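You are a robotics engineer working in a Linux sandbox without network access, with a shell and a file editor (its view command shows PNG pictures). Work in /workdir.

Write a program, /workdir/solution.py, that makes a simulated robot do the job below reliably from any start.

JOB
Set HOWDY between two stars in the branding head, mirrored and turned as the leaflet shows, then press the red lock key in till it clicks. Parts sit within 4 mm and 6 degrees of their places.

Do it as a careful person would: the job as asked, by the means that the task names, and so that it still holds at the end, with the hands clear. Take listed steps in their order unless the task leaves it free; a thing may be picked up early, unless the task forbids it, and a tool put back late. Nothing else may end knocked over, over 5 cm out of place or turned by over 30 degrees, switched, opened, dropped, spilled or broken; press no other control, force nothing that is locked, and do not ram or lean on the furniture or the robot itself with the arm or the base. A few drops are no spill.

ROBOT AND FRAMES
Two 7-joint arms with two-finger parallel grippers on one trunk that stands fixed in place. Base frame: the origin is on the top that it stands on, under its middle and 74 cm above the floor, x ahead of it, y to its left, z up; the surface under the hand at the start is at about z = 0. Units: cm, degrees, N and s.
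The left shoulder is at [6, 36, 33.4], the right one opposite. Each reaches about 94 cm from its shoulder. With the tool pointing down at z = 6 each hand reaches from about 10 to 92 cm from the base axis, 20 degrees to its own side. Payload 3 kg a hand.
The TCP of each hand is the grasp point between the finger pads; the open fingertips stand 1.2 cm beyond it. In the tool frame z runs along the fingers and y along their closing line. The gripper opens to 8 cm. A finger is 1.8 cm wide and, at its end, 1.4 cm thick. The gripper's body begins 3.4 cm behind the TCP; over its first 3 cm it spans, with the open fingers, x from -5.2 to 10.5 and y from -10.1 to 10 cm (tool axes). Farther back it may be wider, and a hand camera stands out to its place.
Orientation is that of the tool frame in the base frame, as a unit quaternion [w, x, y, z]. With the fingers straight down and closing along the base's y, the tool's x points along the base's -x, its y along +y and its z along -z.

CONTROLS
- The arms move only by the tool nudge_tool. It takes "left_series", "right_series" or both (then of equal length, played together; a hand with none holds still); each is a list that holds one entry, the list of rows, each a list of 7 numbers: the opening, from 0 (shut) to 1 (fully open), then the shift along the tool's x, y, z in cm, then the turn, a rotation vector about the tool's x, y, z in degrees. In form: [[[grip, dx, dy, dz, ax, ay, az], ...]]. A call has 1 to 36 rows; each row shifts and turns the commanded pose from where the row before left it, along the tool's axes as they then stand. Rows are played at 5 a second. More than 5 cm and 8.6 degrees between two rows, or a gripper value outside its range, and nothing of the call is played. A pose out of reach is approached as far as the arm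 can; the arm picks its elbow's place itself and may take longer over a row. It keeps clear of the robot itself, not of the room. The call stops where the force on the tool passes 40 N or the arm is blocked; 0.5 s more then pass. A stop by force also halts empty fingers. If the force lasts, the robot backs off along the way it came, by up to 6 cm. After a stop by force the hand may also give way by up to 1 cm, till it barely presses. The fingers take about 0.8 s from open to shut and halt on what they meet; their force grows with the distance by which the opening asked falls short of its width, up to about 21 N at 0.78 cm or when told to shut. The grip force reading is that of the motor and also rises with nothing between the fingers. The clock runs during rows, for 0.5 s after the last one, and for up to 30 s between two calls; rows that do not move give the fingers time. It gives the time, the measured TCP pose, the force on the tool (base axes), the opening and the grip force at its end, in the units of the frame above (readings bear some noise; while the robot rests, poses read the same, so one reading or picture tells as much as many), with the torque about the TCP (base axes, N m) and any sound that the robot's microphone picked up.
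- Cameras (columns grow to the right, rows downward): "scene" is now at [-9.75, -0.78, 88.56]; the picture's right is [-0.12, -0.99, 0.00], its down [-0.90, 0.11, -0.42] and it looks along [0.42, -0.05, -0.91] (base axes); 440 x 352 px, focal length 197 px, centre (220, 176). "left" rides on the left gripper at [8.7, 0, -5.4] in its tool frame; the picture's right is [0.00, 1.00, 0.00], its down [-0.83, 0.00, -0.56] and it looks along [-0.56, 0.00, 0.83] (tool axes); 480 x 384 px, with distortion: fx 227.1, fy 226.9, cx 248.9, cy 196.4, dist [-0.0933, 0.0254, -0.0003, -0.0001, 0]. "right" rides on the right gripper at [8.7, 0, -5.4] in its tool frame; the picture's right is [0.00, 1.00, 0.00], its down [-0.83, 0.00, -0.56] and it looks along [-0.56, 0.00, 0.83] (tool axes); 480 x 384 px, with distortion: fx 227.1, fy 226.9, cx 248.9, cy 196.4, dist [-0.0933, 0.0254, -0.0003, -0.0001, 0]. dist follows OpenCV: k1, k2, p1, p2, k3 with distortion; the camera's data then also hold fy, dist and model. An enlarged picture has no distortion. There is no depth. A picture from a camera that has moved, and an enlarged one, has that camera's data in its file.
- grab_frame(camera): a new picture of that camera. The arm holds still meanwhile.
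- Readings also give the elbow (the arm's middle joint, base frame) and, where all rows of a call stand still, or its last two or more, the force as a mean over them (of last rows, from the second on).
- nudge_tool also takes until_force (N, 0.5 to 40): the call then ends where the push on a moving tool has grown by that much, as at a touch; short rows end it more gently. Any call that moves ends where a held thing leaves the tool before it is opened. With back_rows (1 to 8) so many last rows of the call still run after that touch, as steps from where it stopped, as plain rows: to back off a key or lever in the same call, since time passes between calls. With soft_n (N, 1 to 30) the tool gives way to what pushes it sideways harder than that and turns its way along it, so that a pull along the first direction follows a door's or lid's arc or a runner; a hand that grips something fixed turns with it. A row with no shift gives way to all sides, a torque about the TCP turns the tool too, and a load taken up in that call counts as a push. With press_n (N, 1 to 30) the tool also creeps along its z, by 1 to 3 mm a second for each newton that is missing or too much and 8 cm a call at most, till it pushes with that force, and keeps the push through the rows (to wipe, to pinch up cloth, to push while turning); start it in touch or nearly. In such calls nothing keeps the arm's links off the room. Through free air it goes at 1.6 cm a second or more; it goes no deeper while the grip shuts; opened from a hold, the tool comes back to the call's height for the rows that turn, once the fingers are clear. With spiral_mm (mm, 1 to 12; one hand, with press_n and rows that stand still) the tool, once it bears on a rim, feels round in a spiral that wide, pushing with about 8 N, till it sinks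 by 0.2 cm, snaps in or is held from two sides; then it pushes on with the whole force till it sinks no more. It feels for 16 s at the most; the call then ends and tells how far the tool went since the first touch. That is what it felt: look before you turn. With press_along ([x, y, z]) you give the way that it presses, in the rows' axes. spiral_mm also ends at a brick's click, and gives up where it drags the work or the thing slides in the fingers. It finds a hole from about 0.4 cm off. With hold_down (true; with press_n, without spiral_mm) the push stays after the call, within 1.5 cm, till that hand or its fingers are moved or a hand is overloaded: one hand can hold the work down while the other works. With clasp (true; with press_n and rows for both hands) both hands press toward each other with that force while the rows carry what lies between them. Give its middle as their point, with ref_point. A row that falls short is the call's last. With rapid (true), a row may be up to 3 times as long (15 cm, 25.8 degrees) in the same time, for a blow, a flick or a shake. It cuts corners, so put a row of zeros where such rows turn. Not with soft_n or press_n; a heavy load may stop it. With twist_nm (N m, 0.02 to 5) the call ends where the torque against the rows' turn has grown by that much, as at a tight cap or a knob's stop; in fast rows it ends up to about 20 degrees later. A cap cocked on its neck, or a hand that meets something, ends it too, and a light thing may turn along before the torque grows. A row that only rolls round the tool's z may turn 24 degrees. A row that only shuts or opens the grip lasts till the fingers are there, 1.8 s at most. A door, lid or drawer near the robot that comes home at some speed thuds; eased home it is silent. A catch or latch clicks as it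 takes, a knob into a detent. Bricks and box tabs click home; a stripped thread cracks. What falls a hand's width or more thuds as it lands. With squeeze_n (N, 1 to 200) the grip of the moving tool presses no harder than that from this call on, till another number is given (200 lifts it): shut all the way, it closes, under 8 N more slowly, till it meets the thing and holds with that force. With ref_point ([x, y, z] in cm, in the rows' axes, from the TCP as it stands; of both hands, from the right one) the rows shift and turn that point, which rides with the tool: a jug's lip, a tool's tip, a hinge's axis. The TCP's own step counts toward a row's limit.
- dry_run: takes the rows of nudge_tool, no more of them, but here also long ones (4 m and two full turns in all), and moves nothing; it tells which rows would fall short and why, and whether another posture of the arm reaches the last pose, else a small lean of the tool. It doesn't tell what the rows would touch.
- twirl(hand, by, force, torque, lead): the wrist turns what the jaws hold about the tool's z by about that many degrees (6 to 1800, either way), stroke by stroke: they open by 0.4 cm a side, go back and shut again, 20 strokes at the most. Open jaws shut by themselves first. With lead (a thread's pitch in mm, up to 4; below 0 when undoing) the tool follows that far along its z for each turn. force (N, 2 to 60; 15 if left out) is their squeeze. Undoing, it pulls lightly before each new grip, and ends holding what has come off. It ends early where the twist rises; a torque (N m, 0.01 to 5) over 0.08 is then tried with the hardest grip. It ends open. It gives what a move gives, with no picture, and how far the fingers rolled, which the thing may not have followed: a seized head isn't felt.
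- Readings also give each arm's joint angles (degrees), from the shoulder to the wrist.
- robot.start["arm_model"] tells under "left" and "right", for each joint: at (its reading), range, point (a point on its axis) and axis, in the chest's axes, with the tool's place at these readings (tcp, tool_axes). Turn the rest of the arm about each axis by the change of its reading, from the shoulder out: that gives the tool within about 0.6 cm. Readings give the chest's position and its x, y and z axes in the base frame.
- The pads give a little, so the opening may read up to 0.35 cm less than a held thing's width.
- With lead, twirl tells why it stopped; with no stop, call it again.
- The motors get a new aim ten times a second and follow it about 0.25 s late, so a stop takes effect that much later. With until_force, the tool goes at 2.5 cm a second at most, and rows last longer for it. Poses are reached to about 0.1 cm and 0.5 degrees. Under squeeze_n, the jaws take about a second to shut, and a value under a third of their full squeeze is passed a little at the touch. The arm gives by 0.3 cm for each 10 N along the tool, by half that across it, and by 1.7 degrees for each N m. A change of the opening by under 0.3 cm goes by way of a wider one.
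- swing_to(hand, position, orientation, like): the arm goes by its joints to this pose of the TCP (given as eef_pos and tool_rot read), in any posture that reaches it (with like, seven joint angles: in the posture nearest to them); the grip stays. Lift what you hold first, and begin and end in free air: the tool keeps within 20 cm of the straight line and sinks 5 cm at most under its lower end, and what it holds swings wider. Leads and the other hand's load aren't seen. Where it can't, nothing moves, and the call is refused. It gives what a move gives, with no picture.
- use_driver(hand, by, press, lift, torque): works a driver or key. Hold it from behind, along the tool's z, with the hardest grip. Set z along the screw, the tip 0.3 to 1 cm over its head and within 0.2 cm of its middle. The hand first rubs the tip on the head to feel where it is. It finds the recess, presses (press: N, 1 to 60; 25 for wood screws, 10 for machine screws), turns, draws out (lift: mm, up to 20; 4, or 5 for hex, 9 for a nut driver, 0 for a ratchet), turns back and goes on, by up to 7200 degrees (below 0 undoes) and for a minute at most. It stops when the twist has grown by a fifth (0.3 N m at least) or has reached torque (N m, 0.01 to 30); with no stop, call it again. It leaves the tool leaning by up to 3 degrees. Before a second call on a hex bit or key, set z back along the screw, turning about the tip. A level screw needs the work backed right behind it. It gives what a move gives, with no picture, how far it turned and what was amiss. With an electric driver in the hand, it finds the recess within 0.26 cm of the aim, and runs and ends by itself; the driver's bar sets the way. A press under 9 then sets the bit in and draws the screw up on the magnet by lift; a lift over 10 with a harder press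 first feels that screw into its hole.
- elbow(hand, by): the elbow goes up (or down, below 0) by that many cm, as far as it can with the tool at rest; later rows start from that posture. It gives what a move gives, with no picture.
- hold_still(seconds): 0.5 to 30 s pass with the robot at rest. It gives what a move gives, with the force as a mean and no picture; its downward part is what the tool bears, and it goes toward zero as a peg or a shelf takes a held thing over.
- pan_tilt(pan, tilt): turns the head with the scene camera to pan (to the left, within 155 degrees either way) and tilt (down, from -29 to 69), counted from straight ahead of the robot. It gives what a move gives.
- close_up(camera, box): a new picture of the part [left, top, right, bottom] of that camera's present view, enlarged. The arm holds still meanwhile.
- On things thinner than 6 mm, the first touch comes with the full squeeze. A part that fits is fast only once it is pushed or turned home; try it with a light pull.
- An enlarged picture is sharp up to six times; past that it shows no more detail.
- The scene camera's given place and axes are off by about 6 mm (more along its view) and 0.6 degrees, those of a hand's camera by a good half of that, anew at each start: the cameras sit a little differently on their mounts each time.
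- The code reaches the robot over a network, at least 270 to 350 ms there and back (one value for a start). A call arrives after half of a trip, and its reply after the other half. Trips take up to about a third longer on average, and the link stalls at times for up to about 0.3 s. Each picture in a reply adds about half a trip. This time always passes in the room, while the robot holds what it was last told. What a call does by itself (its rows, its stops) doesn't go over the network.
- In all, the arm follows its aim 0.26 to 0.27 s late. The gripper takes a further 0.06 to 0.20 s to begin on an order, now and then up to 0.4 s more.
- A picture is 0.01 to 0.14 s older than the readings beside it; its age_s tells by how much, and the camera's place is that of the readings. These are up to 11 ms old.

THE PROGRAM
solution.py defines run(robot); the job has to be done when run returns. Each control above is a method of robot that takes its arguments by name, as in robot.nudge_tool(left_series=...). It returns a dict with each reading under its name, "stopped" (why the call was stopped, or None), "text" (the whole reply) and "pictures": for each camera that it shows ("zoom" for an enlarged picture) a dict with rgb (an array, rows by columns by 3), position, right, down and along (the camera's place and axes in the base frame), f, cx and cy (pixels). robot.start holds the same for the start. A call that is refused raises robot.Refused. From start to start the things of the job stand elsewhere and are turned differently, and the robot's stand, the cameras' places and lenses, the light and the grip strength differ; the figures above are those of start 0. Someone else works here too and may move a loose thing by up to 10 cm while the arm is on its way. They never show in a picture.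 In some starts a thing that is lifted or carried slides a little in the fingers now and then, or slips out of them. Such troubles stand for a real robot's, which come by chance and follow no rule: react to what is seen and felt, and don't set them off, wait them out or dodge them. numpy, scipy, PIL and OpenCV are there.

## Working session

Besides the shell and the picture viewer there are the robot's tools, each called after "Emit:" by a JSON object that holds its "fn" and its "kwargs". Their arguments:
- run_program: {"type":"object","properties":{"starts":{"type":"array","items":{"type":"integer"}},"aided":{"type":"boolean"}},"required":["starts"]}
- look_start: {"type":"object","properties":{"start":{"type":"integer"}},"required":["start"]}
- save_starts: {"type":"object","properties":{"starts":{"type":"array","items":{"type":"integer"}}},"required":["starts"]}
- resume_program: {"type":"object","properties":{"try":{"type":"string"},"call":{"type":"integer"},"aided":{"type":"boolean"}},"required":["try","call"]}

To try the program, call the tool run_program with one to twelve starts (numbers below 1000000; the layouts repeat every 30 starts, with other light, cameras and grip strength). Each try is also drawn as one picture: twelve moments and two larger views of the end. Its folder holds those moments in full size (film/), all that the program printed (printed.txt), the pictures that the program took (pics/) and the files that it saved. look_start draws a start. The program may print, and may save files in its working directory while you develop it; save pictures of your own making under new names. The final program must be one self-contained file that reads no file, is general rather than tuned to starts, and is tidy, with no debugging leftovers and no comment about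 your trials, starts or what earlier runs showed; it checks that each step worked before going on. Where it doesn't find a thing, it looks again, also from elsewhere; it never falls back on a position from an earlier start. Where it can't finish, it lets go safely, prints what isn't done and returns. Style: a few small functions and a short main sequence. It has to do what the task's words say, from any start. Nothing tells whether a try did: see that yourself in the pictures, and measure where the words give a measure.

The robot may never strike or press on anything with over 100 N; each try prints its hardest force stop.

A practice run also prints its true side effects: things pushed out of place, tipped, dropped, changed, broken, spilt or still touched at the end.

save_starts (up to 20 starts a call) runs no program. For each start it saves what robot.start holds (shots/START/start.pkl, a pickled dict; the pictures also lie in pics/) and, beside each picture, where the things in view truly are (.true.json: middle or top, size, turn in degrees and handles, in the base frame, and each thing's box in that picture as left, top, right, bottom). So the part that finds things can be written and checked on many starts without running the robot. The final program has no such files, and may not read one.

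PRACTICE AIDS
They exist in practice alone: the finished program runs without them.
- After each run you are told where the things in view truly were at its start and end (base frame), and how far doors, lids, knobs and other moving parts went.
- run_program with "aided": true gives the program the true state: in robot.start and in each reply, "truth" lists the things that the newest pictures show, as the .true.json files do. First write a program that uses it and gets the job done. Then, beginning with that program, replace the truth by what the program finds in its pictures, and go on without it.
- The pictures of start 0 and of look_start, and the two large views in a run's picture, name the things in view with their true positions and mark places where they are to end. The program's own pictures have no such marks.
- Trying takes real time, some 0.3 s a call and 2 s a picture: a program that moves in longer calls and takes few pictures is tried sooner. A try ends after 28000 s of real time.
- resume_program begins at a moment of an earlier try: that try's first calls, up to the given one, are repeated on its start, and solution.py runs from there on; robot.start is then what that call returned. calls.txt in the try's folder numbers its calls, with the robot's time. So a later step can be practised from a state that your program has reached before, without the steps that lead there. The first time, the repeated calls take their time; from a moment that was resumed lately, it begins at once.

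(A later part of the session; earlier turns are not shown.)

View /workdir/pics/a.png

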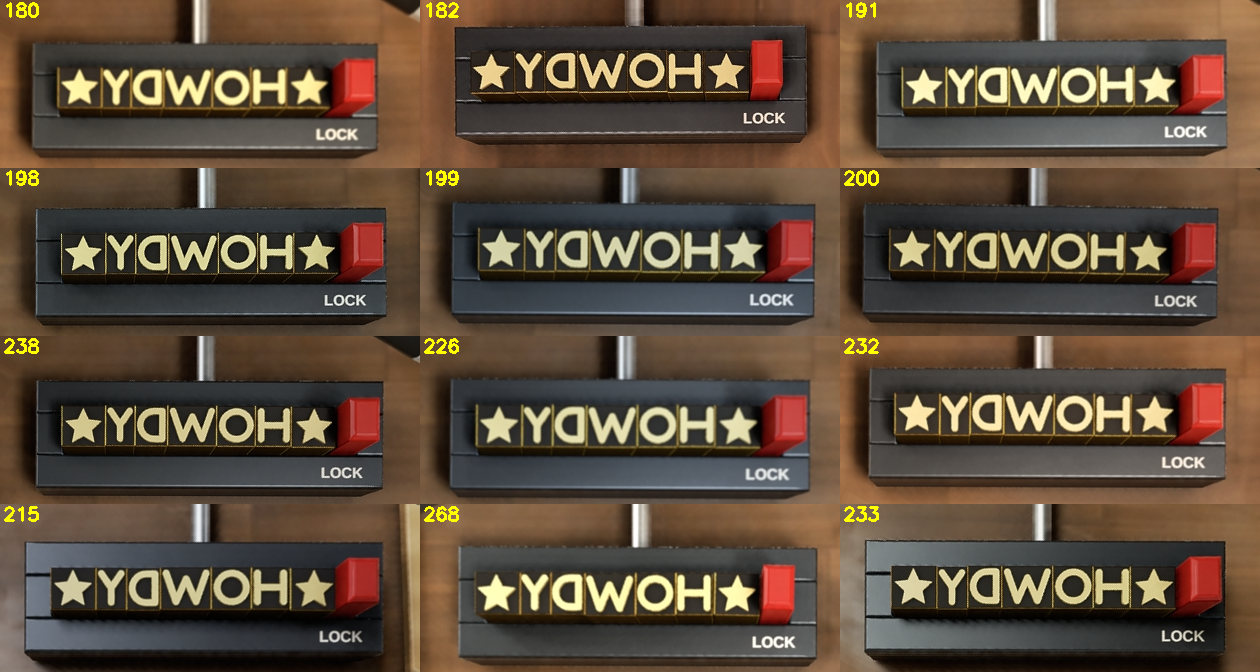

